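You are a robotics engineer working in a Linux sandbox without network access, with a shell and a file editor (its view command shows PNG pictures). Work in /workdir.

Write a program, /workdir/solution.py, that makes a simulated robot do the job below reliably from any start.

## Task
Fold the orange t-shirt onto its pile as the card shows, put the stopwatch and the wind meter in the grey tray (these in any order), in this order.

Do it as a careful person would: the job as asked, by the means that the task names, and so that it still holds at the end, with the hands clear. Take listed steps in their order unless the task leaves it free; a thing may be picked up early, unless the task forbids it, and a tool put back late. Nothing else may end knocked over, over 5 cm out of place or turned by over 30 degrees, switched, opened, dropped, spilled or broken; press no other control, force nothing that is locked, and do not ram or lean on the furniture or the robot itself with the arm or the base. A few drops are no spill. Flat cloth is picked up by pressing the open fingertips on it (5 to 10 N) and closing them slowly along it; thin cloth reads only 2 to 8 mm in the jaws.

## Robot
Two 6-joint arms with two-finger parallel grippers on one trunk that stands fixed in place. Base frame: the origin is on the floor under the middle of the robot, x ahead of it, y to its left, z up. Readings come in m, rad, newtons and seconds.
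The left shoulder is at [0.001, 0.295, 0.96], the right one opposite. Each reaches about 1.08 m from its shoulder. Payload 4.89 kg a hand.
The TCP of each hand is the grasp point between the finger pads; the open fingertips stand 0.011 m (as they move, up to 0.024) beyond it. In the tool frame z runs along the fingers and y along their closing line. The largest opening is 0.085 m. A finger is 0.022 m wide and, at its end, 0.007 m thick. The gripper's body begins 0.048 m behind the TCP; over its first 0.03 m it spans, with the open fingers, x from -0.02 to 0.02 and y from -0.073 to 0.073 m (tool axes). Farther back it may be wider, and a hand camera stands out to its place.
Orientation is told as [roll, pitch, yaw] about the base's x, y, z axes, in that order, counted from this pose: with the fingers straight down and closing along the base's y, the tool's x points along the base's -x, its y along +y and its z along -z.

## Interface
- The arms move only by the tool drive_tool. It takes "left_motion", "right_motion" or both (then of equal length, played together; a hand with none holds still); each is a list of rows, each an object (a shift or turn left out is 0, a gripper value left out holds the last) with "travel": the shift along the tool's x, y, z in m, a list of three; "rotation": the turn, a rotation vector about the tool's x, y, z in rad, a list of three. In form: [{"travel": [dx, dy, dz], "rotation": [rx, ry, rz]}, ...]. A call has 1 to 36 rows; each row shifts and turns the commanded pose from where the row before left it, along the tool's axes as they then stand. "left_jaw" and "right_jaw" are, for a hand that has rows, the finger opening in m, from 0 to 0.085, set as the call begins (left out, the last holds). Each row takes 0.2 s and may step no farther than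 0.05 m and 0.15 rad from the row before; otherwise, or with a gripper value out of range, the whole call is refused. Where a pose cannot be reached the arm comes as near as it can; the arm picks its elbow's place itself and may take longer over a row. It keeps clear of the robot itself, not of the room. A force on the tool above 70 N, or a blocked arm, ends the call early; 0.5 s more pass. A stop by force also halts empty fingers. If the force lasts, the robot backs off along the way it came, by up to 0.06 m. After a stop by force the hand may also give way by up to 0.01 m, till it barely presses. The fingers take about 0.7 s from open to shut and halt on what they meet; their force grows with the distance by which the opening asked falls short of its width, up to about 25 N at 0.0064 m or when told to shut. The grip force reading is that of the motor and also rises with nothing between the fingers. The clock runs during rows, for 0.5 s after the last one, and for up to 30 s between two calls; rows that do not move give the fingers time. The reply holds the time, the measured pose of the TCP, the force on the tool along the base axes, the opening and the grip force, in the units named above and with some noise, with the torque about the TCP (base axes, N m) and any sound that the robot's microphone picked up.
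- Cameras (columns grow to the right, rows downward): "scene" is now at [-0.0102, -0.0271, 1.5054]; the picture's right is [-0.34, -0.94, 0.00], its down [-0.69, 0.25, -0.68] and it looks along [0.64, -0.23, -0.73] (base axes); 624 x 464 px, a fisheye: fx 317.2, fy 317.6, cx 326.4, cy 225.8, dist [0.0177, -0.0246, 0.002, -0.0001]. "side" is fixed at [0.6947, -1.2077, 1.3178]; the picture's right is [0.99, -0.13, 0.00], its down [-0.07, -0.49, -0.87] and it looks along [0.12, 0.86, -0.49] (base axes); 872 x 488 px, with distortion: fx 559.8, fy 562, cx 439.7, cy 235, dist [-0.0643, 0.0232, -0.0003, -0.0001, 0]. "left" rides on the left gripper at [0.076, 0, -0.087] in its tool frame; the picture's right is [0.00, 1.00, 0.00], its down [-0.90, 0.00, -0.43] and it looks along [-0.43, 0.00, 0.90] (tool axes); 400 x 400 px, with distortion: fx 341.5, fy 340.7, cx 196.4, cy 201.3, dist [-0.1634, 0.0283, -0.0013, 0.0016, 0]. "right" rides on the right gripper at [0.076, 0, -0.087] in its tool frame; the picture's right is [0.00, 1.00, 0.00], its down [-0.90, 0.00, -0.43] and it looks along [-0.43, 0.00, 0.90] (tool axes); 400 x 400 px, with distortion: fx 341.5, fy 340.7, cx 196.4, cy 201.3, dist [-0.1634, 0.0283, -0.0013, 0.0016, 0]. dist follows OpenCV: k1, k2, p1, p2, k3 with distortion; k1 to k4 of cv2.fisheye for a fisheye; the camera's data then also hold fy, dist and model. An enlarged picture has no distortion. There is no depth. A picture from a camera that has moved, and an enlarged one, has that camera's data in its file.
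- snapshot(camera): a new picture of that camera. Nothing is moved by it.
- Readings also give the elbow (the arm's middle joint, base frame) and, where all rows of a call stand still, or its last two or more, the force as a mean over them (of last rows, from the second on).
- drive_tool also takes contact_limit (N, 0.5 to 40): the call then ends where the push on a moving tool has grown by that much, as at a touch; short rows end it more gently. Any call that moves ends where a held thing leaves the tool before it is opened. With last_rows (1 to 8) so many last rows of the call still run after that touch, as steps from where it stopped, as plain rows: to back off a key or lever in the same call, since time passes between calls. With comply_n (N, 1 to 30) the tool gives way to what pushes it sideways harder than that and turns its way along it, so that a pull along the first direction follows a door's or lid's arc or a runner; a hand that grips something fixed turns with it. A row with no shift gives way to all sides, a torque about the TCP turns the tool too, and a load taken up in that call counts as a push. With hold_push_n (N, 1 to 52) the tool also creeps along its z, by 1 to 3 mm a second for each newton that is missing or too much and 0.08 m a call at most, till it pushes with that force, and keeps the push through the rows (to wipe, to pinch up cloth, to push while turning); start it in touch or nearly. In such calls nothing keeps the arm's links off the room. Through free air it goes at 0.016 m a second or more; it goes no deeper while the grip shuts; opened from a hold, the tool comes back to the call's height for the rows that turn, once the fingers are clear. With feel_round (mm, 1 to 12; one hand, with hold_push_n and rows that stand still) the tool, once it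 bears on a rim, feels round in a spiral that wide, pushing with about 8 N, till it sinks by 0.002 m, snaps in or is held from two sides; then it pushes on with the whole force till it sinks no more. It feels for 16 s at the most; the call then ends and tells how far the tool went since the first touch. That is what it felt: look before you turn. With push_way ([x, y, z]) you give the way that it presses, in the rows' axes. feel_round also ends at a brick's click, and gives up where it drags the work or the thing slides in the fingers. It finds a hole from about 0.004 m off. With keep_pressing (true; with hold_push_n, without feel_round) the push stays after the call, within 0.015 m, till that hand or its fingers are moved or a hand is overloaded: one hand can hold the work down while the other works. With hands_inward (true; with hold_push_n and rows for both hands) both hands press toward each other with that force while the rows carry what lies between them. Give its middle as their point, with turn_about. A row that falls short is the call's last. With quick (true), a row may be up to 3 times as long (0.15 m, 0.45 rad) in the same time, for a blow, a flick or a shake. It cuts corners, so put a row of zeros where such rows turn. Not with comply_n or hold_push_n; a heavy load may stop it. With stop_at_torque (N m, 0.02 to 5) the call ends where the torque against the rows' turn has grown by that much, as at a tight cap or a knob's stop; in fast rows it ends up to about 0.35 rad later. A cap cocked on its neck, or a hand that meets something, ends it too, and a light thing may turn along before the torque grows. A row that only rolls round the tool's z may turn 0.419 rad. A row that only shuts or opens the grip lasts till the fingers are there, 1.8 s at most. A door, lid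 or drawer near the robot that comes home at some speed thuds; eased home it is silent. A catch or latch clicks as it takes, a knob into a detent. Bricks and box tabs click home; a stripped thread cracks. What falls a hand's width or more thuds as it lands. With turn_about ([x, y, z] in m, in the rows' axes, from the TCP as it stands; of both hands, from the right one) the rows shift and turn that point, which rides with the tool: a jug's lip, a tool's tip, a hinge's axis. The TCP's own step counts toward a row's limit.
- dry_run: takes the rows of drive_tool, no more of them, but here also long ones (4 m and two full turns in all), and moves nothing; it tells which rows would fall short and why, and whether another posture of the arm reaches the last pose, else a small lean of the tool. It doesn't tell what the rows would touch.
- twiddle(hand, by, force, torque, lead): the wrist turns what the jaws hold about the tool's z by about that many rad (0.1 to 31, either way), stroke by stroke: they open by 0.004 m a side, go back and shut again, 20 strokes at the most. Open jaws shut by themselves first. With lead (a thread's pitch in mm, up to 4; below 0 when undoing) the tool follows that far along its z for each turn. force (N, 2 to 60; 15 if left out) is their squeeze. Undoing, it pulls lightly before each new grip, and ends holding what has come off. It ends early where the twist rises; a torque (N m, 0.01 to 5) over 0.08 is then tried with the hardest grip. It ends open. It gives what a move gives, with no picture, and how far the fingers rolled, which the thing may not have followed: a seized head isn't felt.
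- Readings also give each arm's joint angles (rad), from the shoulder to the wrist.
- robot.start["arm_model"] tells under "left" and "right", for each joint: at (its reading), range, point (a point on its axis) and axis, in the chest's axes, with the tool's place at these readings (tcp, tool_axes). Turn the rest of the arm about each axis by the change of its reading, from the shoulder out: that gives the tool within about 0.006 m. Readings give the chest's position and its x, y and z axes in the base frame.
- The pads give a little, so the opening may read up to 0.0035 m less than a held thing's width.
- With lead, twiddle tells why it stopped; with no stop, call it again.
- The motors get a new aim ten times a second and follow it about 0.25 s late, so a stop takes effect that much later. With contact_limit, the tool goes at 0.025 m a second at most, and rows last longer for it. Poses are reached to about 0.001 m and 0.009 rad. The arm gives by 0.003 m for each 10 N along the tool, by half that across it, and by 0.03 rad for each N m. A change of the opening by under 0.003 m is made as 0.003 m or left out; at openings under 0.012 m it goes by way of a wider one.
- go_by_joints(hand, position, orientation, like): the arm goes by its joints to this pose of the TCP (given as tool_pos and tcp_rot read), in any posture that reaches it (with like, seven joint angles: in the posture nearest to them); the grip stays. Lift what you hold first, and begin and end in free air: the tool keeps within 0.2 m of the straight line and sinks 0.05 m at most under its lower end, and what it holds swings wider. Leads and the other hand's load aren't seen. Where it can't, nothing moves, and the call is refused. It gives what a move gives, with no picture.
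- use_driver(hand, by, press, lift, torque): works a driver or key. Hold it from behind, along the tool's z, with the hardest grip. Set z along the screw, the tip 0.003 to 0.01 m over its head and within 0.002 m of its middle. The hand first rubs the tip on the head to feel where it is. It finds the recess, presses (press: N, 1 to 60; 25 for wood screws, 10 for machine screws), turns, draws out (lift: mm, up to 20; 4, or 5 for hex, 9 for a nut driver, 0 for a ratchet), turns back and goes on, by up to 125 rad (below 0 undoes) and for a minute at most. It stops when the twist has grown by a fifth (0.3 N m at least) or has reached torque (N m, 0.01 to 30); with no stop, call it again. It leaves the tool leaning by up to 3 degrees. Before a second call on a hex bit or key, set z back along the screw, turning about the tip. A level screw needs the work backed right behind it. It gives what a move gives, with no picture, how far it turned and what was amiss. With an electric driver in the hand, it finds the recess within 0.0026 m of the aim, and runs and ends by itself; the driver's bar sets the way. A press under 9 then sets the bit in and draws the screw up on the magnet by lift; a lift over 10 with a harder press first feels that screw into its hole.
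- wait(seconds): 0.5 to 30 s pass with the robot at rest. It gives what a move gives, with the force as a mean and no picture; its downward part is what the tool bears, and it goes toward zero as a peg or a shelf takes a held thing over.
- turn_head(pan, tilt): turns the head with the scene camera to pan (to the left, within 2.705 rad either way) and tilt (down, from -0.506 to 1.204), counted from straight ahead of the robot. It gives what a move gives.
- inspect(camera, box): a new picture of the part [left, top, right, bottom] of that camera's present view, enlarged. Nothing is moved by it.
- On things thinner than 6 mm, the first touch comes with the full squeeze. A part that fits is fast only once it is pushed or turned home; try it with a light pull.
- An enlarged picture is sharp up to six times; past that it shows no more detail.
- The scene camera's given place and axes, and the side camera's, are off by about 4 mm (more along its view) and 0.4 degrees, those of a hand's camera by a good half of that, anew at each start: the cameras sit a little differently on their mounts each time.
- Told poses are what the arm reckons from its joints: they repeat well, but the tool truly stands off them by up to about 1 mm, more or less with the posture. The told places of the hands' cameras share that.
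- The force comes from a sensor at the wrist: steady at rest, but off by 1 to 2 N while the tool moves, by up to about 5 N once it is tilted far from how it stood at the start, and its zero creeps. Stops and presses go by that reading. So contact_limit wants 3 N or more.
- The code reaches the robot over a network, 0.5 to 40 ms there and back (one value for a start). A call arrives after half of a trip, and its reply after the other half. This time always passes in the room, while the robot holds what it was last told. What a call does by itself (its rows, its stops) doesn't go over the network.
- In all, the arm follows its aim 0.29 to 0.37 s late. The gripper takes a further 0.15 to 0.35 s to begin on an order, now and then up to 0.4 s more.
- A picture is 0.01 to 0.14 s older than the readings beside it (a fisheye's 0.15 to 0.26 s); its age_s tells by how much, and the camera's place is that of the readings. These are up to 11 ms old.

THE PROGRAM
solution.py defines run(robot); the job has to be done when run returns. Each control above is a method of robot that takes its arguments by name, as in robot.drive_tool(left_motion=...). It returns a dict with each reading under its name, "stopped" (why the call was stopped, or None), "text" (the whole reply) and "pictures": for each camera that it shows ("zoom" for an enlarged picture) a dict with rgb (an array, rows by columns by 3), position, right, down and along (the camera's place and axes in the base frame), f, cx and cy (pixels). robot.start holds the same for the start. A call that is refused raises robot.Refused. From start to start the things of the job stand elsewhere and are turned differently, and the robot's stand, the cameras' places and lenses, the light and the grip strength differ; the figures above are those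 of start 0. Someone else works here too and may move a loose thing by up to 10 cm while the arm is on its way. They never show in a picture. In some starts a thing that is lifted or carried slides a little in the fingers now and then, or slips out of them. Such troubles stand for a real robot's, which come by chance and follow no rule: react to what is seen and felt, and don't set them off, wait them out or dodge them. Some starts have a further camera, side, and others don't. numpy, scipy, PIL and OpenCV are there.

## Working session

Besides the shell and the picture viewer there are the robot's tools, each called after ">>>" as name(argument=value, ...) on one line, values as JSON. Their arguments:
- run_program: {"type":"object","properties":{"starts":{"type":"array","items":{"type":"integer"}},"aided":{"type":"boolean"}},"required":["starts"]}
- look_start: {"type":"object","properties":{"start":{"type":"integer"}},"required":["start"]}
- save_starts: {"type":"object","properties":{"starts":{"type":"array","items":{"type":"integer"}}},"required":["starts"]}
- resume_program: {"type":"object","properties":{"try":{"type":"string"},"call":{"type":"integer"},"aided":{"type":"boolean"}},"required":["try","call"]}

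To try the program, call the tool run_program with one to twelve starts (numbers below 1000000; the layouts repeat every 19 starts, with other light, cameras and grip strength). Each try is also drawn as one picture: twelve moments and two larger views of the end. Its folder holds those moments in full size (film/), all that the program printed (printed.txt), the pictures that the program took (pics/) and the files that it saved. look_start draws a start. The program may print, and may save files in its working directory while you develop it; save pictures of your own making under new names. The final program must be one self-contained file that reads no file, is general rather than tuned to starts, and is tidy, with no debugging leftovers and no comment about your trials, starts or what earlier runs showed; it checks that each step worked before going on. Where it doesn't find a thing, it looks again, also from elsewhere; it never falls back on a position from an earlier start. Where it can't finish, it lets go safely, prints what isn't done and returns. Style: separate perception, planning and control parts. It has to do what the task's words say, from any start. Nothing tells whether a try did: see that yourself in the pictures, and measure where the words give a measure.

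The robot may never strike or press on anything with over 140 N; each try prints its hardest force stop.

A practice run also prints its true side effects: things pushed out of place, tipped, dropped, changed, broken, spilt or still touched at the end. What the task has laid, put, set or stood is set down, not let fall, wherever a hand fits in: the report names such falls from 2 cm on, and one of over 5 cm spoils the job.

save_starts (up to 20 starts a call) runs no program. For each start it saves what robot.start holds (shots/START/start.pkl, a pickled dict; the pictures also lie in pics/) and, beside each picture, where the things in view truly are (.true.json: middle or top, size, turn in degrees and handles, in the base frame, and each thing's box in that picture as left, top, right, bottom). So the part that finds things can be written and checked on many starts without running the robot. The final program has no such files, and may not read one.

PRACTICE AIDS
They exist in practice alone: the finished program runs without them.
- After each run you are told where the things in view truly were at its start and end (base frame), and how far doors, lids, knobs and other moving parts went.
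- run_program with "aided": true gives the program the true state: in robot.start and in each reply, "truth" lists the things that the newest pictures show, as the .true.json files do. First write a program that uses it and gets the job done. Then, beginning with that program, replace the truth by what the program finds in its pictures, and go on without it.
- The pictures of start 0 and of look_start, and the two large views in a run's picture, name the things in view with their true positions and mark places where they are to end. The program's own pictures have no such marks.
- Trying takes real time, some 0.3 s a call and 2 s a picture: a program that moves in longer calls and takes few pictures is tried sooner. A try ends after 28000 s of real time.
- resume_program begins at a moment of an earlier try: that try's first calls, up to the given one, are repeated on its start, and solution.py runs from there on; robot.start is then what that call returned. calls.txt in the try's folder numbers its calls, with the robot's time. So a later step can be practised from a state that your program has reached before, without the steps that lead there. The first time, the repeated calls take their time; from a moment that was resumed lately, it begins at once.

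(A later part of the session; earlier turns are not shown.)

```bash
cd /workdir && cat src/c_plan.py
```

```text
# --------------------------------------------------------------------------
# Planning
# --------------------------------------------------------------------------

ARM_GAP = 0.035
PINCH_PITCH = 0.44               # the most that a pinching hand may be tipped
FOLD_WIDTH = 0.194
Z_OVERRUN = 0.025                # how far past the far fold line the hands go when they lay the Z
CROSS_FOLD = -0.015              # the cross fold's place, from the strip's middle toward the collar
TOP_HALF = 0.255                 # from the cross fold to the collar
CROSS_INSET = 0.045              # the cross fold is pinched this far in from the edges, to take the flaps along
HEM_PINCH, TOP_PINCH = -0.223, 0.187      # where a side's fold line is pinched, from the shirt's middle
SIDE_OPENING, CROSS_OPENING = 0.036, 0.06
PILE_OUTLINE = 0.227             # the length of a square pile as fit_box measures it
PILE_CREEP = 0.035               # the share of a pushed pile's way and turn by which the shirt on it goes farther
PILE_RADIUS = 0.26               # the tightest curve along which the pile follows a push
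PILE_SPIN = 0.022                # how far off its middle the pile is pushed to turn by 1 rad in a metre


class Track:
    """The way of one hand's fingertips, with the tilts wanted and how much each matters."""

    def __init__(self, tips, line, lean=0.0, pitch=0.0, firm_lean=0.5, firm_pitch=0.3, steady=(1.5, 1.5)):
        self.tips, self.steady = np.array(tips, float), steady
        count = len(self.tips)
        self.line = np.broadcast_to(line, (count, 3)).copy()
        self.want = np.array([np.broadcast_to(v, count) for v in (lean, pitch)], float)
        self.firm = np.array([np.broadcast_to(v, count) for v in (firm_lean, firm_pitch)], float)


class Plan:
    """Poses for each hand at each key of a motion."""

    def __init__(self, tracks, axes, flips, tilts, cost, slack):
        self.tips = {h: tracks[h].tips for h in tracks}
        self.axes, self.flips, self.tilts, self.cost, self.slack = axes, flips, tilts, cost, slack
        self.easy = slack > -0.002 and cost < 4
        self.first = None

    def poses(self, start, stop=None, opening=0.0):
        return {h: [tip_pose(*key, opening) for key in zip(self.tips[h][start:stop], self.axes[h][start:stop])]
                for h in self.tips}


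def fit_tilts(arms, tracks, flips, floor, pinches, steps, start=1.0):
    """Tilt the hands as little as will keep them in reach, off the table and apart.

    The search begins at the tilts `start`, or at that share of those wanted.
    The first `pinches` keys are pinches. With two of them, the hands are
    taken to come one after the other, so they may overlap at key 0.
    """
    hands = list(tracks)
    want = np.array([tracks[h].want for h in hands])
    firm = np.array([tracks[h].firm for h in hands])
    steady = np.array([tracks[h].steady for h in hands])[..., None]

    def evaluate(x):
        tilts = x.reshape(x.shape[:-1] + want.shape)
        axes, states, slack = {}, {}, []
        for i, h in enumerate(hands):
            lean, pitch = tilts[..., i, 0, :], tilts[..., i, 1, :]
            axes[h] = grip_frame(tracks[h].line, lean, pitch, flips[h])
            state = states[h] = arms[h].solve(tracks[h].tips - TIP * axes[h][..., 2], axes[h])
            slack += [state["reach"] - 0.012, state["room"], lowest(state) - floor,
                      0.1 * (arms[h].roll_limit - np.abs(np.unwrap(state["roll"]))),
                      0.1 * (1.25 - np.abs(state["swing"])),
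                      0.1 * (PINCH_PITCH - np.abs(pitch[..., :pinches]))]
        if len(hands) == 2:
            slack.append((gap(*states.values()) - ARM_GAP)[..., max(pinches - 1, 0):])
        return tilts - want, axes, np.concatenate(slack, -1)

    def residuals(x):
        off, _, slack = evaluate(x)
        shape = x.shape[:-1] + (-1,)
        return np.concatenate([300 * np.minimum(slack, 0), (firm * off).reshape(shape),
                               (steady * np.diff(off)).reshape(shape)], -1)

    def jacobian(x):
        values = residuals(np.vstack([x, x + 1e-4 * np.eye(len(x))]))
        return (values[1:] - values[0]).T / 1e-4

    x = least_squares(residuals, start * want.ravel() if np.isscalar(start) else start, jacobian, max_nfev=steps, ftol=2e-3).x
    _, axes, slack = evaluate(x)
    return Plan(tracks, axes, flips, x, 0.5 * (residuals(x) ** 2).sum(), slack.min())


def best_plan(arms, choices, floor, pinches=2, like=None):
    """The cheapest plan among several sets of tracks, each hand turned either way round; or an easy one `like` another.

    A choice is (tracks, first). With two hands, key 0 is the pinch of the hand
    `first` and key 1 that of the other, for which the first may lean aside.
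    """
    def fit(tracks, first, flips, start):
        plan = fit_tilts(arms, tracks, flips, floor, pinches, 40, start)
        plan.first = first
        return plan

    plans = [fit(tracks, first, like.flips, like.tilts) for tracks, first in choices if like and first == like.first]
    if plans and plans[0].easy:
        return plans[0]
    trials = []
    for tracks, first in choices:
        usable = []
        for h, track in tracks.items():
            alone = [fit_tilts(arms, {h: track}, {h: flip}, floor, pinches, 8) for flip in (1, -1)]
            least = min(plan.cost for plan in alone)
            usable.append([plan.flips[h] for plan in alone if plan.cost < 2 * least + 1])
        for flips in itertools.product(*usable):
            flips = dict(zip(tracks, flips))
            trials.append((fit_tilts(arms, tracks, flips, floor, pinches, 6).cost, tracks, first, flips))
    trials.sort(key=lambda trial: trial[0])
    for start in (1.0, 0.5):
        plans += [fit(*trial[1:], start) for trial in trials[:3]]
        if any(plan.easy for plan in plans):
            break
    return min(plans, key=lambda plan: plan.cost)


def after_pinch(tracks, first):
    """Prefix the tracks with the key at which the hand `first` pinches alone."""
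    out = {}
    for h, track in tracks.items():
        keys = np.r_[0, np.arange(len(track.tips))]
        out[h] = Track(track.tips[keys], track.line[keys], *track.want[:, keys], *track.firm[:, keys])
        out[h].want[0, :2] = 0
        out[h].firm[0, :2] = 20, (0.6 if h == first else 20)
    return out, first


def reach_along(arm, start, way, limit):
    """How far from `start` along the level `way` the hand stays within `limit` of its shoulder."""
    offset = flat(start - arm.base)
    return np.sqrt(max(limit**2 - (offset @ left_of(way)) ** 2, 0)) - offset @ way


def lift_and_lay(hands, start, goal, span, way, lift, lay):
    """Tracks for two hands that hold a fold line: lift it, carry it and lay it down.

    `start` and `goal` stand midway between the hands and point to the second
    one. `lift` has rows of (share of the carry, height); `lay` has rows of
    (place, height, lean, firmness), the place counted toward the goal's side `way`.
    """
    progress, rise = np.array(lift, float).T
    place, height, lean, firm = np.array(lay, float).T
    laid = goal.origin + np.outer(way * place, goal.left) + np.outer(height, UP)
    lifted = start.origin + np.outer(progress, flat(laid[0] - start.origin)) + np.outer(rise, UP)
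    lines = direction(start.angle + np.r_[progress, np.ones(len(lay))] * wrap(goal.angle - start.angle))
    lean, firm = np.r_[0 * rise, -way * lean], np.r_[0.3 + 0 * rise, firm]
    return {h: Track(np.vstack([lifted, laid]) + sign * span / 2 * lines, lines, lean, 0, firm, 0.25)
            for h, sign in zip(hands, (-1, 1))}


def sides_in_tracks(arms, shirt, strip, side, hem_hand):
    """Lift the shirt by one side's fold line and lay it down in a Z, both sides folded to its back.

    `shirt` and `strip` are the shirt's frames before and after; `side` is 1 for
    its left fold line as seen from the hem, -1 for its right.
    """
    top_hand = other(hem_hand)
    low = HEM_PINCH
    high = min(TOP_PINCH + 0.02, reach_along(arms[top_hand], shirt.at(0, side * FOLD_WIDTH / 2), shirt.ahead, 1.012))
    start, goal = (frame.moved((low + high) / 2, side * FOLD_WIDTH / 2) for frame in (shirt, strip))
    lift = [(0, 0), (0, 0.06), (0.03, 0.15), (0.2, 0.26), (0.45, 0.35), (0.7, 0.39)]
    turn = -FOLD_WIDTH - Z_OVERRUN
    lay = [(0.0, 0.39, 0, 0.4), (-0.035, 0.36, 0, 0.4), (-0.13, 0.275, 0, 0.4), (turn, 0.222, 0, 0.4),
           (turn, 0.197, 0, 0.4), (-0.15, 0.147, 0.15, 0.4), (-0.09, 0.087, 0.3, 0.4), (-0.04, 0.04, 0.45, 0.4),
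           (-0.01, 0.014, 0.5, 0.4), (0.025, 0.016, 0.5, 0.4), (0.03, 0.11, 0.3, 0.2)]
    return lift_and_lay((hem_hand, top_hand), start, goal, high - low, side, lift, lay)


def halve_tracks(strip, pile, edges, span, depth):
    """Lift the strip by its cross fold till both halves hang, and lay them on the pile, the hem half underneath.

    `strip` is a frame at the strip's middle; `edges` are the hands for its
    right and left edge. The fold lies `depth` deep in the fingers.
    """
    fold, goal = strip.moved(CROSS_FOLD), Frame(pile.at(-0.112, 0, SIZES[PILE][2]), pile.angle)
    hang = TOP_HALF - depth
    top = SIZES[PILE][2] + hang + 0.04
    keys = [(fold, 0, 0, 0.3), (fold, 0.05, 0, 0.3), (fold.moved(-0.02), 0.2, 0, 0.3)]
    keys += [(fold.moved(-0.02).toward(goal.moved(TOP_HALF), share), top, 0, 0.3) for share in (0, 0.35, 0.7, 1)]
    lay = [(hang, hang, 0.1, 0.3), (0.8 * hang, 0.86 * hang, 0.25, 0.3), (0.5 * hang, 0.58 * hang, 0.5, 0.3),
           (0.06, 0.075, 0.7, 0.4), (0.02, 0.035, 0.9, 0.5), (0.0, 0.016, 1.0, 0.7),
           (-0.035 - depth, 0.024, 1.0, 0.7), (-0.045 - depth, 0.1, 0.7, 0.2)]
    keys += [(goal.moved(ahead + depth), *rest) for ahead, *rest in lay]
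    frames, heights, lean, firm = zip(*keys)
    return {h: Track([f.at(0, sign * span / 2, z) for f, z in zip(frames, heights)], [f.left for f in frames],
                     -np.array(lean), 0, firm, 0.25) for h, sign in zip(edges, (-1, 1))}


def plan_sides_in(arms, shirt, strip, side, hem_hand, like=None):
    tracks = sides_in_tracks(arms, shirt, strip, side, hem_hand)
    return best_plan(arms, [after_pinch(tracks, hem_hand)], shirt.origin[2] + 0.01, like=like)


def plan_halving(arms, strip, width, pile, edges, like=None):
    tracks = halve_tracks(strip, pile, edges, width - 2 * CROSS_INSET, (CROSS_OPENING - SIDE_OPENING) / 2)
    return best_plan(arms, [after_pinch(tracks, first) for first in HANDS], strip.origin[2] + 0.015, like=like)


def strain(arm, points, limit):
    """How awkward points are for an arm: 0 well within its reach, 1 at the inner or at the outer `limit`."""
    far = distance(np.array(points), arm.base)
    return max(0, (far.max() - limit) / 0.07 + 1, (0.42 - far.min()) / 0.07)


def handiest(arms, points):
    """The hand for which the points are least awkward."""
    return min(HANDS, key=lambda h: strain(arms[h], points, 0.7) + 5 * strain(arms[h], points, 1.0))


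def slide_way(start, goal):
    """The frames through which the pile is slid: straight out of its place first, and only then turning."""
    out = start.moved(np.clip(start.local(goal.origin)[0] / 2, -0.09, 0))
    return [start] + [out.toward(goal, share) for share in np.linspace(0, 1, 7)]


Layout = collections.namedtuple("Layout", "strip side hem_hand pile edges sides_in halving", defaults=(None, None))


def layouts(arms, shirt, home, clearance):
    """Places for the strip and for the pile at which both hands can work on them, the easiest first.

    `clearance` tells how much free table there is round points.
    """
    def uncrossed(hands, way):
        """Whether the second hand can stand along `way` from the first without the arms crossing."""
        return way @ unit(arms[hands[1]].base - arms[hands[0]].base) > -0.15

    length, strips, piles = SIZES[SHIRT][0], [], []
    turns = np.radians(np.arange(-90, 91, 7.5))
    starts = {(side, hem): [strain(arms[h], [shirt.at(place, side * FOLD_WIDTH / 2)], 1.03)
                            for h, place in ((hem, HEM_PINCH), (other(hem), TOP_PINCH))] for side in (1, -1) for hem in HANDS}
    for turn, ahead, left in itertools.product(turns, np.arange(0, 0.13, 0.015), np.arange(-0.42, 0.43, 0.035)):
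        strip = shirt.moved(ahead - length / 2, left, turn).moved(length / 2)
        room = clearance(strip.grid(length, FOLD_WIDTH))
        if room.min() < -0.02:
            continue
        for (side, hem), edges in itertools.product(starts, (HANDS, HANDS[::-1])):
            if max(starts[side, hem]) < 1 and uncrossed((hem, other(hem)), strip.ahead) and uncrossed(edges, strip.left):
                across = side * np.array([[FOLD_WIDTH / 2], [-FOLD_WIDTH / 2 - Z_OVERRUN]])
                strains = [strain(arms[h], strip.at(place, across), 1.085)
                           for h, place in ((hem, HEM_PINCH), (other(hem), TOP_PINCH))]
                strains += [strain(arms[h], [strip.at(CROSS_FOLD, y)], 1.0) for h, y in zip(edges, (-0.05, 0.05))]
                if max(strains) < 1:
                    cost = np.square(starts[side, hem] + strains).sum() + np.sqrt(abs(turn)) + 2 * abs(left) + 5 * ahead
                    strips.append((cost + 8 * np.mean(room < 0.015), strip, side, hem, edges))
    for turn, ahead, left in itertools.product(turns[::2], np.arange(0, 0.33, 0.015), np.arange(-0.39, 0.4, 0.03)):
        pile = home.moved(-ahead, left, turn)
        if pile.local(home.origin)[0] < 0:       # it cannot be pushed home backward
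            continue
        for edges in (HANDS, HANDS[::-1]):
            strains = [strain(arms[h], pile.at(np.array([[-0.22], [0.136]]), y), 1.095) for h, y in zip(edges, (-0.05, 0.05))]
            if max(strains) < 1 and uncrossed(edges, pile.left) and clearance(pile.grid(0.17, 0.15)).min() > 0:
                cost = 2 * np.square(strains).sum() + 2 * abs(turn) + 4 * abs(left) + ahead
                piles.append((cost + 10 * np.mean(clearance(pile.grid(*SIZES[PILE][:2])) < 0), pile, edges))
    strips, piles = (sorted(options, key=lambda option: option[0])[:1500] for options in (strips, piles))
    swept = [np.vstack([f.grid(*SIZES[PILE][:2]) for f in slide_way(home, pile)[::2] + [pile]]) for _, pile, _ in piles]
    pairs = [(a[0] + b[0], i, j) for i, a in enumerate(strips) for j, b in enumerate(piles) if a[4] == b[2]]
    for _, i, j in sorted(pairs):
        (_, strip, side, hem, edges), pile = strips[i], piles[j][1]
        if strip.outside(swept[j], length, FOLD_WIDTH).min() > 0.04:
            yield Layout(strip, side, hem, pile, edges)


def choose_layout(arms, shirt, home, clearance):
    """The easiest layout for which both folds can be planned in full."""
    sides, halves = {}, {}
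    for layout in layouts(arms, shirt, home, clearance):
        first, second = layout[:3], layout[3:5]
        if first not in sides and second not in halves:
            sides[first] = plan_sides_in(arms, shirt, *first)
        if second not in halves and sides[first].easy:
            halves[second] = plan_halving(arms, layout.strip, FOLD_WIDTH, *second)
            if halves[second].easy:
                return layout._replace(sides_in=sides[first], halving=halves[second])
        if len(sides) + len(halves) > 40:
            break
    raise Trouble("there is no place where both hands can fold the shirt")


def half_span(name):
    return np.hypot(*SIZES[name][:2]) / 2


def elbow_room(points, shirt, home, layout):
    """How far points lie outside the room that the folding takes."""
    lanes = [shirt.toward(layout.strip, share).outside(points, SIZES[SHIRT][0], FOLD_WIDTH) - 0.05
             for share in np.linspace(0, 1, 5)]
    lanes += [frame.outside(points, *SIZES[PILE][:2]) - 0.18 for frame in slide_way(home, layout.pile)]
    return np.where(footprints(points, {SHIRT: shirt}, 0.01), 0.0, np.min(lanes, 0))


def free_spot(view, free, passable, start, size, arms):
    """The nearest place in easy reach of one of the arms, with `size` of free table round it and a straight way to it."""
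    easy = np.any([np.abs(distance(view.points, arm.base) - 0.65) < 0.21 for arm in arms], 0)
    spots = view.points[(view.space(free) > size) & easy]
    spots = spots[np.argsort(distance(spots, start.origin))]
    lines = start.origin + (spots - start.origin)[:, None] * np.linspace(0, 1, 30)[:, None]
    way = view.space(passable)
    clear = way[view.cells(lines)].min(-1) > min(size, way[view.cells(start.origin)]) - 0.02
    if clear.any():
        return Frame([*spots[clear][0][:2], start.origin[2]], start.angle)


def pushed(wall, offset, length):
    """Shift (ahead, left) and turn of the pile in its own frame when it is pushed by `length`.

    The push goes at the angle `wall` from its ahead, and `offset` to the left of its middle.
    """
    turn = -length * offset / PILE_SPIN
    chord = length * np.sinc(turn / 2 / np.pi)
    return chord * np.cos(wall + turn / 2), chord * np.sin(wall + turn / 2), turn


def lining_up_pushes(pile, home, clearance):
    """The best push against each wall, the most worthwhile first: its wall, its offset and the pile's way.

    They bring the pile square and in line behind its home, and never nearer to what it might hit.
    """
    offsets, lengths = np.linspace(-1, 1, 53) * PILE_SPIN / PILE_RADIUS, np.arange(0, 0.4, 0.002)
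    body = Frame([0, 0, 0], 0).grid(*SIZES[PILE][:2], 5)
    found = []
    for wall in (0, np.pi / 2, -np.pi / 2):
        margin = 0.04 if wall else 0.07          # a push from behind leaves room for the fingers at the sides
        ahead, left, turn = (a[..., None] for a in pushed(wall, offsets[:, None], lengths))
        middle, way = pile.at(ahead, left), direction(pile.angle + turn)
        room = clearance(middle[..., None, :] + body[:, :1] * way + body[:, 1:2] * left_of(way))
        crowded = np.maximum(margin - room, 0).sum(-1)
        barred = np.maximum.accumulate(crowded > np.minimum.accumulate(crowded, -1) + 0.02, -1)
        x, y = np.moveaxis(home.local(middle), -1, 0)
        twist = wrap(pile.angle + turn[..., 0] - home.angle)
        x, y = x + PILE_RADIUS * (1 - np.cos(twist)), y - PILE_RADIUS * np.sin(twist)      # once it has been turned square
        misses = 0.3 * np.maximum(np.abs(twist), 0.03) + np.abs(y) + np.maximum(4 * (x + 0.04), -2 * (x + 0.09)).clip(0)
        i, j = np.unravel_index((misses + 10 * barred + 0.01 * lengths).argmin(), misses.shape)
        steps = [pile.moved(*pushed(wall, offsets[i], length)) for length in np.linspace(0, lengths[j], 8)]
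        gain = misses[0, 0] - misses[i, j]
        if gain > 0.015:
            found.append((0.7 * lengths[j] - gain, wall, offsets[i], steps))
    return [push[1:] for push in sorted(found, key=lambda push: push[0])]


def plan_push(arms, hand, wall, offset, way):
    """The narrow sides of the open fingers come down behind a wall of the pile and push it along its way."""
    frames = [f.moved(turn=wall) for f in way]
    back, aside, low = -(SIZES[PILE][wall != 0] + FINGER_WIDTH) / 2, np.clip(offset, -0.045, 0.045), 0.0055
    tips = [frames[0].at(back - 0.025, aside, height) for height in (0.03, low)] + [f.at(back, aside, low) for f in frames]
    tips += [frames[-1].at(back - 0.02, aside, low + 0.005), frames[-1].at(back - 0.025, aside, 0.1)]
    track = Track(tips, [f.ahead for f in frames[:1] * 2 + frames + frames[-1:] * 2], 0, 0.22, 30, 3)
    return fit_tilts(arms, {hand: track}, {hand: 1}, way[0].origin[2] + 0.008, 0, 40)


def next_push(arms, hand, pile, home, clearance):
    """The plan of the next push toward home, and where it leaves the pile; None if no push would help.

    A push from behind may slant and turn a little; till that will do, the pile is lined up.
    """
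    (ahead, left), turn = pile.local(home.origin), wrap(home.angle - pile.angle)
    slant = 0.17 * max(ahead, 0)
    if abs(left) > slant + 0.018 or abs(turn) > (0.15 if ahead > 0.03 else 0.25):
        for wall, offset, way in lining_up_pushes(pile, home, clearance):
            plan = plan_push(arms, hand, wall, offset, way)
            landing = Frame(plan.tips[hand][0], pile.angle + wall).grid(0.03, 0.11)
            if plan.slack > -0.004 and clearance(landing).min() > 0:
                return plan, way[-1]
    if ahead > 0.012 and abs(turn) < 0.4:
        bend = np.clip(turn / ahead, -2.5, 2.5)
        goal = pile.moved(ahead, np.clip(left, -slant, slant), bend * ahead)
        return plan_push(arms, hand, 0, -bend * PILE_SPIN, [pile.toward(goal, share) for share in np.linspace(0, 1, 5)]), goal


def plan_pressing(arms, hand, way):
    """The open fingertips stand level on the pile's top at each frame of the way."""
    tips = [f.at(0, 0, SIZES[PILE][2]) for f in way]
    choices = [({hand: Track(tips, direction([f.angle + turn for f in way]), 0, 0, 30, 0.4)}, hand) for turn in (0, np.pi / 2)]
    return best_plan(arms, choices, way[0].origin[2] + 0.01, len(way))


def grips(name, start, goal, pile):
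    """Ways to hold a thing, each a frame between the fingers at the start and one at the goal.

    The tray is held by a wall away from the pile, the wind meter across its
    body and the stopwatch across its case, beside the buttons.
    """
    if name == TRAY:
        ends = start, goal.facing(start.angle, np.pi / 2)
        pairs = [[f.moved(turn=k * np.pi / 2).moved(0, (SIZES[TRAY][0] - TRAY_WALL) / 2) for f in ends] for k in range(4)]
        return sorted(pairs, key=lambda pair: -min(pile.outside(f.origin, *SIZES[PILE][:2]) for f in pair))[:3]
    starts = [start.moved(turn=turn) for turn in ((0,) if name == WIND_METER else (0, 0.3, -0.3))]
    return [(grip, goal.facing(grip.angle, np.pi)) for grip in starts]


def plan_carry(arms, hand, name, start, goal, pile):
    """A level way to the goal, round the near side of the pile, with the handiest grip and a steady tilt."""
    choices = []
    for first, last in grips(name, start, goal, pile):
        way = [first.toward(last, share) for share in np.linspace(0, 1, 3 + int(distance(first.origin, last.origin) / 0.05))]
        tips = np.array([f.origin for f in way])
        for _ in range(0 if name == TRAY else 30):
            tips[1:-1] -= 0.01 * (pile.outside(tips[1:-1], *SIZES[PILE][:2]) < 0.085)[:, None] * pile.ahead
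        choices.append(({hand: Track(tips, [f.ahead for f in way], 0, 0, 1.0, 0.4, (30, 30))}, hand))
    return best_plan(arms, choices, start.origin[2], 0)


def carry_heights(points, things):
    """How high a small thing is carried at each point: low, but clear of all it passes even if it slides in the fingers."""
    heights = [(frame.outside(points, *SIZES[name][:2]) < 0.15) * (SIZES[name][2] + 0.018) for name, frame in things.items()]
    return np.max(heights, 0, initial=0.03)


def in_tray(tray, name, frame):
    """Whether the thing named lies within the tray's walls."""
    length, width = SIZES[name][:2] if name == WIND_METER else 0.7 * np.array(SIZES[name][:2])
    return np.abs(tray.local(frame.grid(length, width, 2))).max() < SIZES[TRAY][0] / 2 - TRAY_WALL + 0.003


def stowed_beside(tray, wind_meter, stopwatch):
    """Whether the stopwatch lies in the tray, and not on the wind meter."""
    return in_tray(tray, STOPWATCH, stopwatch) and wind_meter.outside(stopwatch.origin, *SIZES[WIND_METER][:2]) > 0.018


def wind_meter_place(tray, stopwatch):
    """The wind meter lies along the wall farthest from the stopwatch, with just room for a finger."""
    return tray.facing(heading(stopwatch.origin - tray.origin) + np.pi / 2, np.pi / 2).moved(0, 0.029)


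def stopwatch_place(tray, wind_meter):
    """The roomiest place beside the wind meter, and the room that the stopwatch leaves there."""
    spots = tray.grid(0.08, 0.08, 41)
    room = np.minimum(SIZES[TRAY][0] / 2 - TRAY_WALL - np.abs(tray.local(spots)).max(-1),
                      wind_meter.outside(spots, *SIZES[WIND_METER][:2]))
    best = np.argmax(room - 0.2 * distance(spots, tray.origin))
    return Frame(spots[best], wind_meter.angle + np.pi / 2), room[best] - SIZES[STOPWATCH][0] / 2


def subdivide(start, keys, step, turn):
    """Equally long lists of poses, one for each hand, with small steps between them."""
    poses, now = {h: [] for h in keys}, dict(start)
    for targets in zip(*keys.values()):
        goal = dict(zip(keys, targets))
        spin = {h: Rotation.from_matrix(now[h][1].T @ goal[h][1]).as_rotvec() for h in keys}
        size = max(max(np.linalg.norm(goal[h][0] - now[h][0]) / step, np.linalg.norm(spin[h]) / turn) for h in keys)
        count = max(1, int(np.ceil(size)))
        for h in keys:
            for share in np.arange(1, count + 1) / count:
                poses[h].append((now[h][0] + share * (goal[h][0] - now[h][0]),
                                 now[h][1] @ Rotation.from_rotvec(share * spin[h]).as_matrix()))
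        now = goal
    return poses


def rest_pose(arm):
    """A pose high up and out to the side, clear of the work and of the head's view."""
    outward = direction(1.2 * np.sign(arm.base[1]))
    return arm.base + 0.42 * outward + 0.2 * UP, grip_frame(outward)


def drawn_back(pose, level):
    """The pose drawn back along the fingers till it is no lower than about `level`."""
    return shifted(pose, pose[1][:, 2] * max(level - pose[0][2], 0) / min(pose[1][2, 2], -0.7))


def swung_out(arm, pose):
    """The pose turned about the shoulder, away from the other arm."""
    turn = Rotation.from_rotvec(0.35 * np.sign(arm.base[1]) * UP).as_matrix()
    return arm.base + turn @ (pose[0] - arm.base), turn @ pose[1]


def glide(arm, start, goal, level):
    """Poses from start to goal: straight, but round the shoulder, above `level`, the wrist turning the way it can."""
    def split(axes):
        axis = np.cross(-UP, axes[:, 2])
        swing = axis / max(np.linalg.norm(axis), 1e-9) * np.arccos(np.clip(-axes[2, 2], -1, 1))
        return swing, heading(-Rotation.from_rotvec(-swing).apply(axes[:, 0]))

    share = np.linspace(0, 1, 11)[:, None]
    ends = np.array([start[0], drawn_back(goal, level)[0]])
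    (near, far), (first, last) = distance(ends, arm.base), heading(ends - arm.base)
    sweep, along = np.clip(abs(last - first), 1e-3, 3), share[:, 0]
    out = np.sin(sweep) / (np.sin((1 - along) * sweep) / near + np.sin(along * sweep) / far)
    out, angle = np.maximum(out, min(near, far, 0.45)), first + along * (last - first)
    height = np.interp(along, [0, 1], np.maximum(ends[:, 2], level))
    (swing0, twist0), (swing1, twist1) = split(start[1]), split(goal[1])
    swings = Rotation.from_rotvec(swing0 + share * (swing1 - swing0))
    options = []
    for extra in (0, -2 * np.pi, 2 * np.pi):
        twists = Rotation.from_rotvec((twist0 + share * (wrap(twist1 - twist0) + extra)) * UP)
        axes = (swings * twists).as_matrix() @ TOOL_DOWN
        points = flat(arm.base) + out[:, None] * direction(angle) + np.outer(height, UP)
        for _ in range(3):
            state = arm.solve(points, axes)
            points -= np.maximum(0.008 - state["reach"], 0)[:, None] * direction(angle)
            points += np.maximum(-state["room"], 0)[:, None] * (direction(angle) + UP)
        options.append((np.abs(np.unwrap(state["roll"])).max(), points, axes))
    _, points, axes = min(options, key=lambda option: option[0])
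    return list(zip(points, axes)) + [goal]


def free_ways(arms, now, goals, rests, level):
    """Ways to `goals` on which the arms keep apart: together, in turn, from outside or by way of their `rests`."""
    def schedule(stages):
        ways, at = {h: [] for h in HANDS}, dict(now)
        for stage in stages:
            moves = {h: glide(arms[h], at[h], pose, level) for h, pose in stage.items()}
            count = len(next(iter(moves.values())))
            for h in HANDS:
                ways[h] += moves.get(h, [at[h]] * count)
            at.update(stage)
        dense = subdivide(now, ways, 0.04, 0.2)
        states = [arms[h].solve(*map(np.array, zip(*dense[h]))) for h in HANDS]
        moving = {h: ways[h] for h in HANDS if any(h in stage for stage in stages)}
        return gap(*states).min(), moving

    orders = [[goals]]
    if len(goals) == 2:
        orders += [[{h: goals[h]}, {other(h): goals[other(h)]}] for h in HANDS]
        orders += [[{h: rests[h]}, {other(h): goals[other(h)]}, {h: goals[h]}] for h in HANDS]
    outside = {h: swung_out(arms[h], drawn_back(goals[h], level)) for h in goals}
    orders += [[outside, goals], [{h: rests[h] for h in goals}, outside, goals]]
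    clear = min(ARM_GAP - 0.006, gap(*(arms[h].solve(*now[h]) for h in HANDS)) - 0.003)
    best = (0.018, None)
    for order in orders:
        least, ways = schedule(order)
        if least >= clear:
            return ways
        best = max(best, (least, ways), key=lambda option: option[0])
    return best[1]


def view_pose(arm, state, centre, height, yaws=None):
    """A pose from which the hand's camera sees `centre` from `height` above, clear of the fingers.

    The hand is turned to one of the `yaws`, if any are named. The pose is given after a measure of how awkward it is.
    """
    if yaws is None:
        yaws = heading(centre - arm.base) + np.radians(np.arange(-90, 91, 15))
    yaw, lean, pitch = (a.ravel() for a in np.meshgrid(yaws, *[np.radians(np.arange(-45, 46, 5))] * 2))
    axes = grip_frame(direction(yaw), lean, pitch)
    sight = axes @ unit([-0.28, 0, 0.96])
    points = centre + sight * height / sight[:, 2:] - axes @ CAMERA_PLACE
    solved = arm.solve(points, axes)
    cost = (np.arccos(-sight[:, 2]) + 0.04 * np.abs(solved["roll"] - state["roll"])
            + 50 * np.maximum(0.02 - np.minimum(solved["reach"], solved["room"]), 0)
            + 10 * np.maximum(np.abs(solved["roll"]) - arm.roll_limit, 0))
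    best = np.argmin(cost)
    return cost[best], (points[best], axes[best])
```

```bash
cd /workdir && cat src/a_geom.py src/b_see.py
```

```text
import collections
import copy
import itertools
import re

import cv2
import numpy as np
from scipy.optimize import least_squares
from scipy.spatial.transform import Rotation

HANDS = ("left", "right")
UP = np.array([0.0, 0.0, 1.0])
TOOL_DOWN = np.diag([-1.0, 1.0, -1.0])
TIP = 0.024                      # shut fingertips beyond the TCP
FINGER_WIDTH = 0.022
FINGER_THICKNESS = 0.007
WIDE_OPEN = 0.085
CAMERA_PLACE = np.array([0.076, 0.0, -0.087])

SHIRT, PILE, TRAY, STOPWATCH, WIND_METER = "t-shirt", "pile", "tray", "stopwatch", "wind meter"
SIZES = {SHIRT: (0.49, 0.365, 0.003), PILE: (0.244, 0.215, 0.041), TRAY: (0.14, 0.14, 0.025),
         STOPWATCH: (0.055, 0.055, 0.018), WIND_METER: (0.10, 0.04, 0.019)}     # length, width, height
SLEEVES = (0.18, 0.55)           # the band from one sleeve's end to the other's
TRAY_WALL, TRAY_FLOOR = 0.005, 0.004


class Trouble(Exception):
    """A step did not work and trying again did not help."""


# --------------------------------------------------------------------------
# Geometry and the arms' model
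# --------------------------------------------------------------------------

def other(hand):
    return HANDS[hand == "left"]


def dot(a, b):
    return (a * b).sum(-1)


def unit(a):
    a = np.asarray(a, float)
    return a / np.linalg.norm(a, axis=-1, keepdims=True)


def flat(a):
    return np.asarray(a, float) * [1, 1, 0]


def distance(a, b):
    """The level distance between points."""
    return np.linalg.norm(flat(a - b), axis=-1)


def left_of(a):
    return a[..., [1, 0, 2]] * [-1, 1, 0]


def heading(a):
    return np.arctan2(a[..., 1], a[..., 0])


def direction(angle):
    angle = np.asarray(angle, float)
    return np.stack([np.cos(angle), np.sin(angle), 0 * angle], -1)


def wrap(angle):
    return (angle + np.pi) % (2 * np.pi) - np.pi


class Frame:
    """A level frame on the table: a point and a direction ahead."""

    def __init__(self, origin, angle):
        self.origin, self.angle = np.array(origin, float), float(angle)
        self.ahead = direction(self.angle)
        self.left = left_of(self.ahead)

    def at(self, ahead, left=0.0, up=0.0):
        return self.origin + ahead * self.ahead + left * self.left + up * UP

    def local(self, points):
        offset = np.asarray(points) - self.origin
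        return np.stack([offset @ self.ahead, offset @ self.left], -1)

    def moved(self, ahead=0.0, left=0.0, turn=0.0):
        return Frame(self.at(ahead, left), self.angle + turn)

    def toward(self, goal, share):
        return Frame(self.origin + share * flat(goal.origin - self.origin),
                     self.angle + share * wrap(goal.angle - self.angle))

    def facing(self, angle, step):
        """The frame turned by whole steps so that it points most nearly along `angle`."""
        return self.moved(turn=step * np.round(wrap(angle - self.angle) / step))

    def grid(self, length, width, count=7):
        """Points that cover a rectangle about the origin."""
        steps = np.linspace(-0.5, 0.5, count)
        return self.at(length * steps[:, None, None], width * steps[:, None]).reshape(-1, 3)

    def outside(self, points, length, width):
        """How far points lie outside a rectangle about the origin."""
        return np.linalg.norm(np.maximum(np.abs(self.local(points)) - [length / 2, width / 2], 0), axis=-1)


def footprints(points, things, margin):
    """Whether points lie within `margin` of any of the things, given as frames by their names."""
    near = np.zeros(np.shape(points)[:-1], bool)
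    for name, frame in things.items():
        near |= frame.outside(points, *SIZES[name][:2]) <= margin
        if name == SHIRT:
            near |= frame.moved((SIZES[SHIRT][0] - SLEEVES[0]) / 2).outside(points, *SLEEVES) <= margin
    return near


def grip_frame(line, lean=0.0, pitch=0.0, flip=1):
    """Tool axes for fingers that close across the level `line`.

    `pitch` tips the fingers along the line, `lean` to its left; `flip` turns
    the hand by half a turn about them.
    """
    lean = np.asarray(lean, float)[..., None]
    pitch = np.asarray(pitch, float)[..., None]
    side = left_of(line)
    y = (side * np.cos(lean) + UP * np.sin(lean)) * flip
    z = (side * np.sin(lean) - UP * np.cos(lean)) * np.cos(pitch) + line * np.sin(pitch)
    y = np.broadcast_to(y, z.shape)
    return np.stack([np.cross(y, z), y, z], -1)


def tip_length(opening):
    """How far the fingertips stand beyond the TCP at this opening."""
    return 0.0245 - 0.0135 * (opening / WIDE_OPEN) ** 2.2


def tip_pose(tip, axes, opening=0.0):
    """The pose that puts the point between the fingertips at `tip`."""
    return tip - tip_length(opening) * axes[:, 2], axes


def standing(point, axes, opening):
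    """The pose whose lowest fingertip is level with `point`, the fingers on either side of it."""
    return tip_pose(point + tip_sag(axes, opening) * UP, axes, opening)


def shifted(pose, shift):
    return pose[0] + shift, pose[1]


def tip_sag(axes, opening):
    """How far the lowest fingertip corner lies under the point between the tips."""
    return abs(axes[2, 0]) * FINGER_WIDTH / 2 + abs(axes[2, 1]) * (opening / 2 + FINGER_THICKNESS)


class Arm:
    """Closed-form model of one arm (elbow up), with its links as capsules."""

    RADII = np.array([0.06, 0.062, 0.045, 0.045, 0.045, 0.045, 0.028, 0.022, 0.014])

    def __init__(self, model, chest):
        points, axes = np.array(model["point"]), np.array(model["axis"])
        normal = axes[1]
        self.base = points[0] + chest
        self.sign = -np.sign(axes[0][2])
        self.upper = np.linalg.norm(np.cross(points[3] - points[1], normal))
        self.fore = np.linalg.norm(np.cross(points[4] - points[3], normal))
        self.wrist_offset = (points[5] - points[0]) @ normal
        self.upper_offset = (points[1] - points[0]) @ normal
        self.wrist = abs((points[6] - points[5]) @ axes[5])
        self.tool = abs((np.array(model["tcp"]) - points[5]) @ axes[6])
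        self.roll_limit = min(np.abs(model["range"][6]).min(), np.pi) - 0.12

    def solve(self, p, axes):
        """Spare reach outward and inward, the two last joint angles and the links at the given poses."""
        p = np.broadcast_to(p, axes.shape[:-1])
        x, y, z = axes[..., 0], axes[..., 1], axes[..., 2]
        centre = p - self.tool * z
        out = centre - self.base
        radius = np.hypot(out[..., 0], out[..., 1])
        ahead = direction(heading(out) - np.arcsin(np.clip(self.wrist_offset / radius, -1, 1)))
        side = left_of(ahead)
        link = unit(np.cross(z, side))
        wrist2 = centre - self.wrist * link
        wrist1 = wrist2 - self.wrist_offset * side
        far, high = dot(wrist1 - self.base, ahead), (wrist1 - self.base)[..., 2]
        span = np.hypot(far, high)
        bend = np.arccos(np.clip((span**2 - self.upper**2 - self.fore**2) / (2 * self.upper * self.fore), -1, 1))
        rise = np.arctan2(far, high) - np.arctan2(self.fore * np.sin(bend), self.upper + self.fore * np.cos(bend))
        elbow = self.base + self.upper * (np.sin(rise)[..., None] * ahead + np.cos(rise)[..., None] * UP)
        shift = self.upper_offset * side
        links = [(self.base + shift, elbow + shift), (elbow + 1.1 * shift, elbow), (elbow, wrist1),
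                 (wrist1 - 0.02 * np.sign(self.wrist_offset) * side, wrist2), (wrist2 - 0.02 * link, centre),
                 (centre - 0.02 * z, p - 0.125 * z), (p - 0.075 * z - 0.035 * y, p - 0.075 * z + 0.035 * y),
                 (p - 0.11 * z, p - 0.095 * z + 0.078 * x), (p - 0.07 * z, p)]
        return {"reach": self.upper + self.fore - span,
                "room": span - 0.18,
                "swing": np.arcsin(np.clip(dot(z, side), -1, 1)),
                "roll": np.arctan2(-dot(y, link), -dot(x, link)),
                "links": np.stack([np.stack(ends, -2) for ends in links], -3)}

    def spheres(self, p, axes, opening):
        """Rows of centre and radius that enclose the arm and its fingers."""
        fingers = [[p + axes @ [0, side * (opening / 2 + out), z] for out, z in ((0.016, -0.06), (0.006, tip_length(opening) - 0.005))]
                   for side in (-1, 1)]
        links = np.concatenate([self.solve(p, axes)["links"][:-2], fingers, [[self.base, self.base - 0.17 * UP]]])
        centres = links[:, :1] + (links[:, 1:] - links[:, :1]) * np.linspace(0, 1, 9)[:, None]
        radii = np.r_[self.RADII[:5] + 0.012, self.RADII[5:7], 0.014, 0.014, 0.075]
        return np.column_stack([centres.reshape(-1, 3), radii.repeat(9)])


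def gap(state_a, state_b):
    """The least distance between the two arms."""
    a, b = state_a["links"], state_b["links"]
    along = np.linspace(0, 1, 7)[:, None]
    points = (a[..., :1, :] + (a[..., 1:, :] - a[..., :1, :]) * along)[..., :, None, :, :]
    start = b[..., None, :, :1, :]
    axis = b[..., None, :, 1:, :] - start
    foot = np.clip(dot(points - start, axis) / dot(axis, axis), 0, 1)[..., None]
    apart = np.linalg.norm(points - start - foot * axis, axis=-1).min(-1)
    return (apart - Arm.RADII[:, None] - Arm.RADII).min((-1, -2))


def lowest(state):
    """The height of the arm's lowest part, the fingers apart."""
    return (state["links"][..., :-1, :, 2].min(-1) - Arm.RADII[:-1]).min(-1)


# --------------------------------------------------------------------------
# Perception
# --------------------------------------------------------------------------

def project(picture, points):
    """The pixels at which a picture shows points of the base frame."""
    offset = points - np.asarray(picture["position"])
    depth = np.maximum(offset @ np.asarray(picture["along"]), 1e-3)
    x, y = offset @ np.asarray(picture["right"]) / depth, offset @ np.asarray(picture["down"]) / depth
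    k = picture.get("dist")
    if k is not None and picture.get("model") == "fisheye":
        radius = np.hypot(x, y) + 1e-9
        angle = np.arctan(radius)
        scale = angle * np.polyval([*k[3::-1], 1], angle**2) / radius
        x, y = x * scale, y * scale
    elif k is not None:
        square = np.minimum(x * x + y * y, 1.5)
        scale = 1 + k[0] * square + k[1] * square**2 + k[4] * square**3
        x, y = (x * scale + 2 * k[2] * x * y + k[3] * (square + 2 * x * x),
                y * scale + k[2] * (square + 2 * y * y) + 2 * k[3] * x * y)
    return picture["f"] * x + picture["cx"], picture.get("fy", picture["f"]) * y + picture["cy"]


class TopView:
    """A map of the level plane through `centre`, drawn from pictures; the table's white is 1."""

    def __init__(self, centre, half, cell, pictures):
        steps = np.arange(-half, half, cell)
        x, y = np.meshgrid(centre[0] - steps, centre[1] - steps, indexing="ij")
        self.points, self.cell = np.stack([x, y, np.full_like(x, centre[2])], -1), cell
        self.centre = np.array(centre, float)
        self.rgb, self.sharpness = np.zeros(self.points.shape, "f4"), np.zeros(x.shape)
        for picture in pictures:
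            self.add(picture)

    @property
    def seen(self):
        return self.sharpness > 0

    def add(self, picture):
        """Draw in what a picture shows better than the earlier ones, leaving out what the arms hide."""
        rgb, eye = picture["rgb"].astype("f4"), np.asarray(picture["position"])
        light = rgb.min(-1)
        white = np.maximum(np.median(rgb[light >= np.percentile(light, 80)], axis=0), 170)
        column, row = (a.astype("f4") for a in project(picture, self.points))
        rays = unit(self.points - eye)
        facing = rays @ np.asarray(picture["along"])
        shown = (facing > 0.55) & (column > 2) & (column < rgb.shape[1] - 3) & (row > 2) & (row < rgb.shape[0] - 3)
        for *centre, radius in picture["arms"]:
            shown &= rays @ (centre - eye) < np.sqrt(max(dot(centre - eye, centre - eye) - radius**2, 0))
        sharpness = shown * facing * rays[..., 2] / (self.centre[2] - eye[2])
        better = sharpness > self.sharpness
        self.rgb[better] = cv2.remap(rgb / white, column, row, cv2.INTER_LINEAR)[better]
        self.sharpness[better] = sharpness[better]

    def without(self, mask):
        """A copy of the map that does not show the cells of `mask`."""
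        view = copy.copy(self)
        view.rgb, view.sharpness = self.rgb * ~mask[..., None], self.sharpness * ~mask
        return view

    def space(self, mask):
        """How far each cell lies inside a mask."""
        return cv2.distanceTransform(np.pad(mask, 1).astype("u1"), cv2.DIST_L2, 5)[1:-1, 1:-1] * self.cell

    def depth(self, mask):
        """How far each cell lies inside a mask or, below 0, outside it."""
        return self.space(mask) - self.space(~mask)

    def largest(self, mask):
        return max(self.blobs(mask, 0.0, np.inf), key=np.sum, default=mask)

    def hull(self, mask):
        """The convex hull of a mask's largest patch."""
        corners = cv2.convexHull(cv2.findNonZero(self.largest(mask).astype("u1")))
        return cv2.fillConvexPoly(np.zeros(mask.shape, "u1"), corners, 1) > 0

    def before(self, mask):
        """The cells that lie between the robot and a mask's largest patch, with a margin."""
        ray, far = np.degrees(heading(self.points) + np.pi).astype(int), distance(self.points, 0)
        patch, first = self.largest(mask), np.full(361, np.inf)
        np.minimum.at(first, ray[patch], far[patch])
        return self.morph(far < first[ray], cv2.MORPH_DILATE, 0.04)

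    def cells(self, points):
        """The indices of the cells in which points lie."""
        index = np.round((self.points[0, 0] - points)[..., :2] / self.cell).astype(int)
        return tuple(np.moveaxis(index.clip(0, len(self.points) - 1), -1, 0))

    def morph(self, mask, how, size):
        kernel = cv2.getStructuringElement(cv2.MORPH_ELLIPSE, (round(size / self.cell) | 1,) * 2)
        return cv2.morphologyEx(mask.astype("u1"), how, kernel) > 0

    def blobs(self, mask, least, most):
        """The patches of a mask, holes filled, whose area lies between the bounds; the most central first."""
        patches = []
        for contour in cv2.findContours(mask.astype("u1"), cv2.RETR_EXTERNAL, cv2.CHAIN_APPROX_NONE)[0]:
            if least < cv2.contourArea(contour) * self.cell**2 < most:
                patches.append(cv2.drawContours(np.zeros(mask.shape, "u1"), [contour], 0, 1, -1) > 0)
        return sorted(patches, key=lambda patch: distance(self.middle(patch), self.centre))

    def middle(self, patch):
        return self.points[patch].mean(0)

    def outline(self, patch):
        """The points of a patch's border, but for those where the view ends."""
        inner, seen = (self.morph(mask, cv2.MORPH_ERODE, size * self.cell) for mask, size in ((patch, 3), (self.seen, 7)))
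        return self.points[patch & ~inner & seen]

    def colour(self, name):
        """Where the map has the colour of the thing named."""
        red, green, blue = np.moveaxis(self.rgb, -1, 0)
        if name == STOPWATCH:
            return (green - blue > 0.27 * green + 0.04) & (green - blue > 0.68 * (red - blue)) & (green < 1.15 * red)
        if name == WIND_METER:
            return (green - red > 0.15 * green + 0.03) & (green - blue > 0.1 * green)
        orange = (red - blue > 0.2 * (red + green + blue)) & (red > 0.25) & (green < 0.78 * red)
        return self.morph(orange, cv2.MORPH_OPEN, 3 * self.cell)

    def folded_cloth(self, most):
        """The patches of folded shirts, with the print filled in even where it reaches an edge."""
        return [whole for patch in self.blobs(self.colour(SHIRT), 0.022, most)
                for whole in self.blobs(self.morph(patch, cv2.MORPH_CLOSE, 0.045), 0.033, most)]

    def small_things(self):
        """Where the stopwatch and the wind meter are, with a margin."""
        mask = self.morph(self.colour(STOPWATCH) | self.colour(WIND_METER), cv2.MORPH_CLOSE, 0.03)
        return self.morph(mask, cv2.MORPH_DILATE, 0.01)

    def bare(self):
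        """Where the map shows nothing but the table's white, in light or shade."""
        return (self.rgb.min(-1) > 0.72) & (np.ptp(self.rgb, axis=-1) < 0.16)


def fit_box(outline, angle):
    """The middle, length and width of a folded shape that points about along `angle`; None if an edge is not in view."""
    def misfit(trial):
        local = Frame(outline[0], trial).local(outline)
        edges = np.percentile(local, [4, 96], axis=0)
        return np.minimum(np.abs(local[:, None] - edges).min((1, 2)), 0.012).mean()

    frame = Frame(outline[0], min(angle + np.radians(np.arange(-25, 25, 0.25)), key=misfit))
    local = frame.local(outline)
    low, high = np.percentile(local, [4, 96], axis=0)
    x, y = (local - (low + high) / 2).T
    sides, ends = np.abs(x) < 0.4 * (high - low)[0], np.abs(y) < 0.4 * (high - low)[1]
    edges = local[sides & (y < 0), 1], local[sides & (y > 0), 1], local[ends & (x < 0), 0], local[ends & (x > 0), 0]
    if min(map(len, edges)) < 15:
        return None
    right, left, near, far = (np.percentile(edge, share) for edge, share in zip(edges, (50, 50, 15, 92)))
    return frame.moved((near + far) / 2, (left + right) / 2), far - near, left - right


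def find_shirt(view):
    """The middle of the spread shirt, pointing to the collar; it is measured from the hem and the side seams."""
    for patch in view.blobs(view.colour(SHIRT), 0.14, 0.28):
        points, orange = view.points[view.seen][::23], patch[view.seen][::23]
        trials = [Frame(view.middle(patch), angle).moved(-0.024) for angle in np.radians(np.arange(0, 360, 3))]
        frame = max(trials, key=lambda trial: np.mean(footprints(points, {SHIRT: trial}, 0.0) == orange))
        for _ in range(2):
            x, y = frame.local(view.outline(patch)).T
            hem = np.median(x[(x < x.min() + 0.05) & (np.abs(y) < 0.14)])
            body = (x > hem + 0.03) & (x < hem + 0.24)
            sides = [body & (side * y > 0.1) for side in (-1, 1)]
            if min(side.sum() for side in sides) < 20:
                return None
            slope, offset = np.mean([np.polyfit(x[side] - hem, y[side], 1) for side in sides], 0)
            frame = frame.moved(hem, offset, np.arctan(slope))
        return frame.moved(SIZES[SHIRT][0] / 2)


def find_pile(view):
    """The pile's middle, pointing to the collars: away from the print, which lies toward the fold."""
    for patch in view.folded_cloth(0.09):
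        white = view.morph(patch, cv2.MORPH_ERODE, 0.02) & (view.rgb[..., 2] > 0.45)
        outline = view.outline(patch)
        if white.any() and len(outline) * view.cell > 0.55:
            box = fit_box(outline, heading(view.middle(patch) - view.middle(white)))
            return box and box[0]


def find_small(view, name):
    """The middle of the wind meter, pointing along it, or of the stopwatch, pointing to its buttons."""
    length, width, _ = SIZES[name]
    mask = view.morph(view.colour(name), cv2.MORPH_CLOSE, 0.024)
    for patch in view.blobs(mask, 0.35 * length * width, 2 * length * width):
        middle, sides, angle = cv2.minAreaRect(view.points[patch][:, :2].astype("f4"))
        if abs(max(sides) - length) > 0.025 or min(sides) > width + 0.025:
            continue
        frame = Frame([*middle, view.centre[2]], np.radians(angle + 90 * (sides[1] > sides[0])))
        if name == STOPWATCH:
            ring = np.abs(distance(view.points, frame.origin) - width / 2 - 0.003) < 0.003
            buttons = ring & view.seen & (view.rgb.max(-1) < 0.33)
            if buttons.any():
                frame = Frame(frame.origin, heading(view.middle(buttons) - frame.origin))
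        return frame


def find_tray(view):
    """The tray's middle, square with its walls: four dark bands between a light floor and the table."""
    nominal = SIZES[TRAY][0] / 2 - 0.006 + 2 * view.cell
    contents = view.small_things()
    light, shown = view.rgb.max(-1), view.seen & ~contents
    steps = np.arange(-int(0.115 / view.cell), int(0.115 / view.cell) + 1) * view.cell
    offsets = -np.stack(np.meshgrid(steps, steps, [0], indexing="ij"), -1)[:, :, 0]

    def mean_over(image, weights):
        return cv2.filter2D(image.astype("f4"), -1, (weights / weights.sum()).astype("f4"))

    def lightness(weights, power=1):
        return (mean_over(light**power * shown, weights) + 0.05 * 0.8**power) / (mean_over(shown, weights) + 0.05)

    middle = distance(offsets, 0) < 0.035
    floor = lightness(middle)
    grey = mean_over((np.ptp(view.rgb, axis=-1) < 0.14) & view.seen | contents, middle) > 0.9
    blemish = np.sqrt(np.maximum(lightness(middle, 2) - floor**2, 0)) + 0.1 * distance(view.points, view.centre)

    def best_at(angle, half, band=3.5 * view.cell):
        contrasts = []
        for wall in angle + np.arange(4) * np.pi / 2:
            out, along = np.moveaxis(Frame([0, 0, 0], wall).local(offsets), -1, 0)
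            outer, inner = (lightness(np.maximum(1 - 2 * np.abs((out - half) / band - side), 0) * (np.abs(along) < 0.055))
                            for side in (0.5, -0.5))
            contrasts.append(np.minimum(outer, floor + 0.1) - inner)
        score = grey * (0.7 * np.min(contrasts, 0) + 0.3 * np.mean(contrasts, 0) - 0.7 * blemish)
        return score.max(), angle, half, tuple(view.points.reshape(-1, 3)[score.argmax()])

    _, angle, _, _ = max(best_at(angle, nominal, 0.005 + 2.5 * view.cell) for angle in np.radians(np.arange(0, 90, 5)))
    _, _, half, _ = max(best_at(angle, half) for half in nominal + np.linspace(-0.003, 0.003, 5))
    score, angle, _, place = max(best_at(angle, half) for angle in angle + np.radians(np.arange(-4, 5)))
    if score > 0.17 - 24 * view.cell:
        return Frame(place, angle)


def find(name, view):
    """The frame of the thing named, or None where the map does not show it."""
    if name in (STOPWATCH, WIND_METER):
        return find_small(view, name)
    return {SHIRT: find_shirt, PILE: find_pile, TRAY: find_tray}[name](view)


def glimpse(name, view):
    """Where the thing named may be, though the map shows it only roughly or in part."""
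    if name == TRAY:
        frame = find_tray(view)
        return frame and frame.origin
    length, width, _ = SIZES[name]
    mask = view.colour(name) if name in (SHIRT, PILE) else view.morph(view.colour(name), cv2.MORPH_CLOSE, 0.024)
    for patch in view.blobs(mask, (0.5 if name == SHIRT else 0.33) * length * width, 1.8 * length * width):
        return view.middle(patch)


def measure_fold(view, angle):
    """The middle, length and width of the folded cloth in view, and how far any of it sticks out at the sides."""
    for patch in view.folded_cloth(0.3):
        outline = view.outline(patch)
        box = fit_box(outline, angle)
        if box:
            return *box, np.abs(box[0].local(outline)[:, 1]).max() - box[2] / 2


def mount_error(pictures, places):
    """How far a camera sits off its told place, to its right and down, from where two pictures show the same thing."""
    effects = []
    for picture, place in zip(pictures, places):
        sight, shifts = place - picture["position"], np.array([picture["right"], picture["down"]])
        effects.append((shifts - np.outer(shifts[:, 2], sight / sight[2])).T)
    return np.linalg.lstsq(effects[0] - effects[1], places[1] - places[0], rcond=0.1)[0]


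def place_in_hand(view, name, grip):
    """How far along the grip's line the middle of the thing in the fingers lies, from its end under the camera."""
    along, across = grip.local(view.points[view.morph(view.colour(name), cv2.MORPH_OPEN, 0.003)]).T
    offsets = along[np.abs(across) < 0.013] - SIZES[name][0] / 2
    offsets = offsets[np.abs(offsets) < 0.03]
    return offsets.max() if len(offsets) else 0.0


def tray_has_gone(view, tray):
    """Whether a partial view lacks a wall of the tray: a dark band with a lighter one outside it."""
    shown = view.seen & ~view.small_things()
    for wall in np.arange(4) * np.pi / 2:
        out, along = np.moveaxis(tray.moved(turn=wall).moved(SIZES[TRAY][0] / 2).local(view.points), -1, 0)
        outer, inner = (view.rgb[shown & (np.abs(along) < 0.06) & (np.abs(out - place) < 0.006)].max(-1)
                        for place in (0.008, -0.009))
        if min(len(outer), len(inner)) * view.cell**2 > 2e-4 and np.percentile(outer, 75) < np.percentile(inner, 25) + 0.2:
            return True
    return False
```

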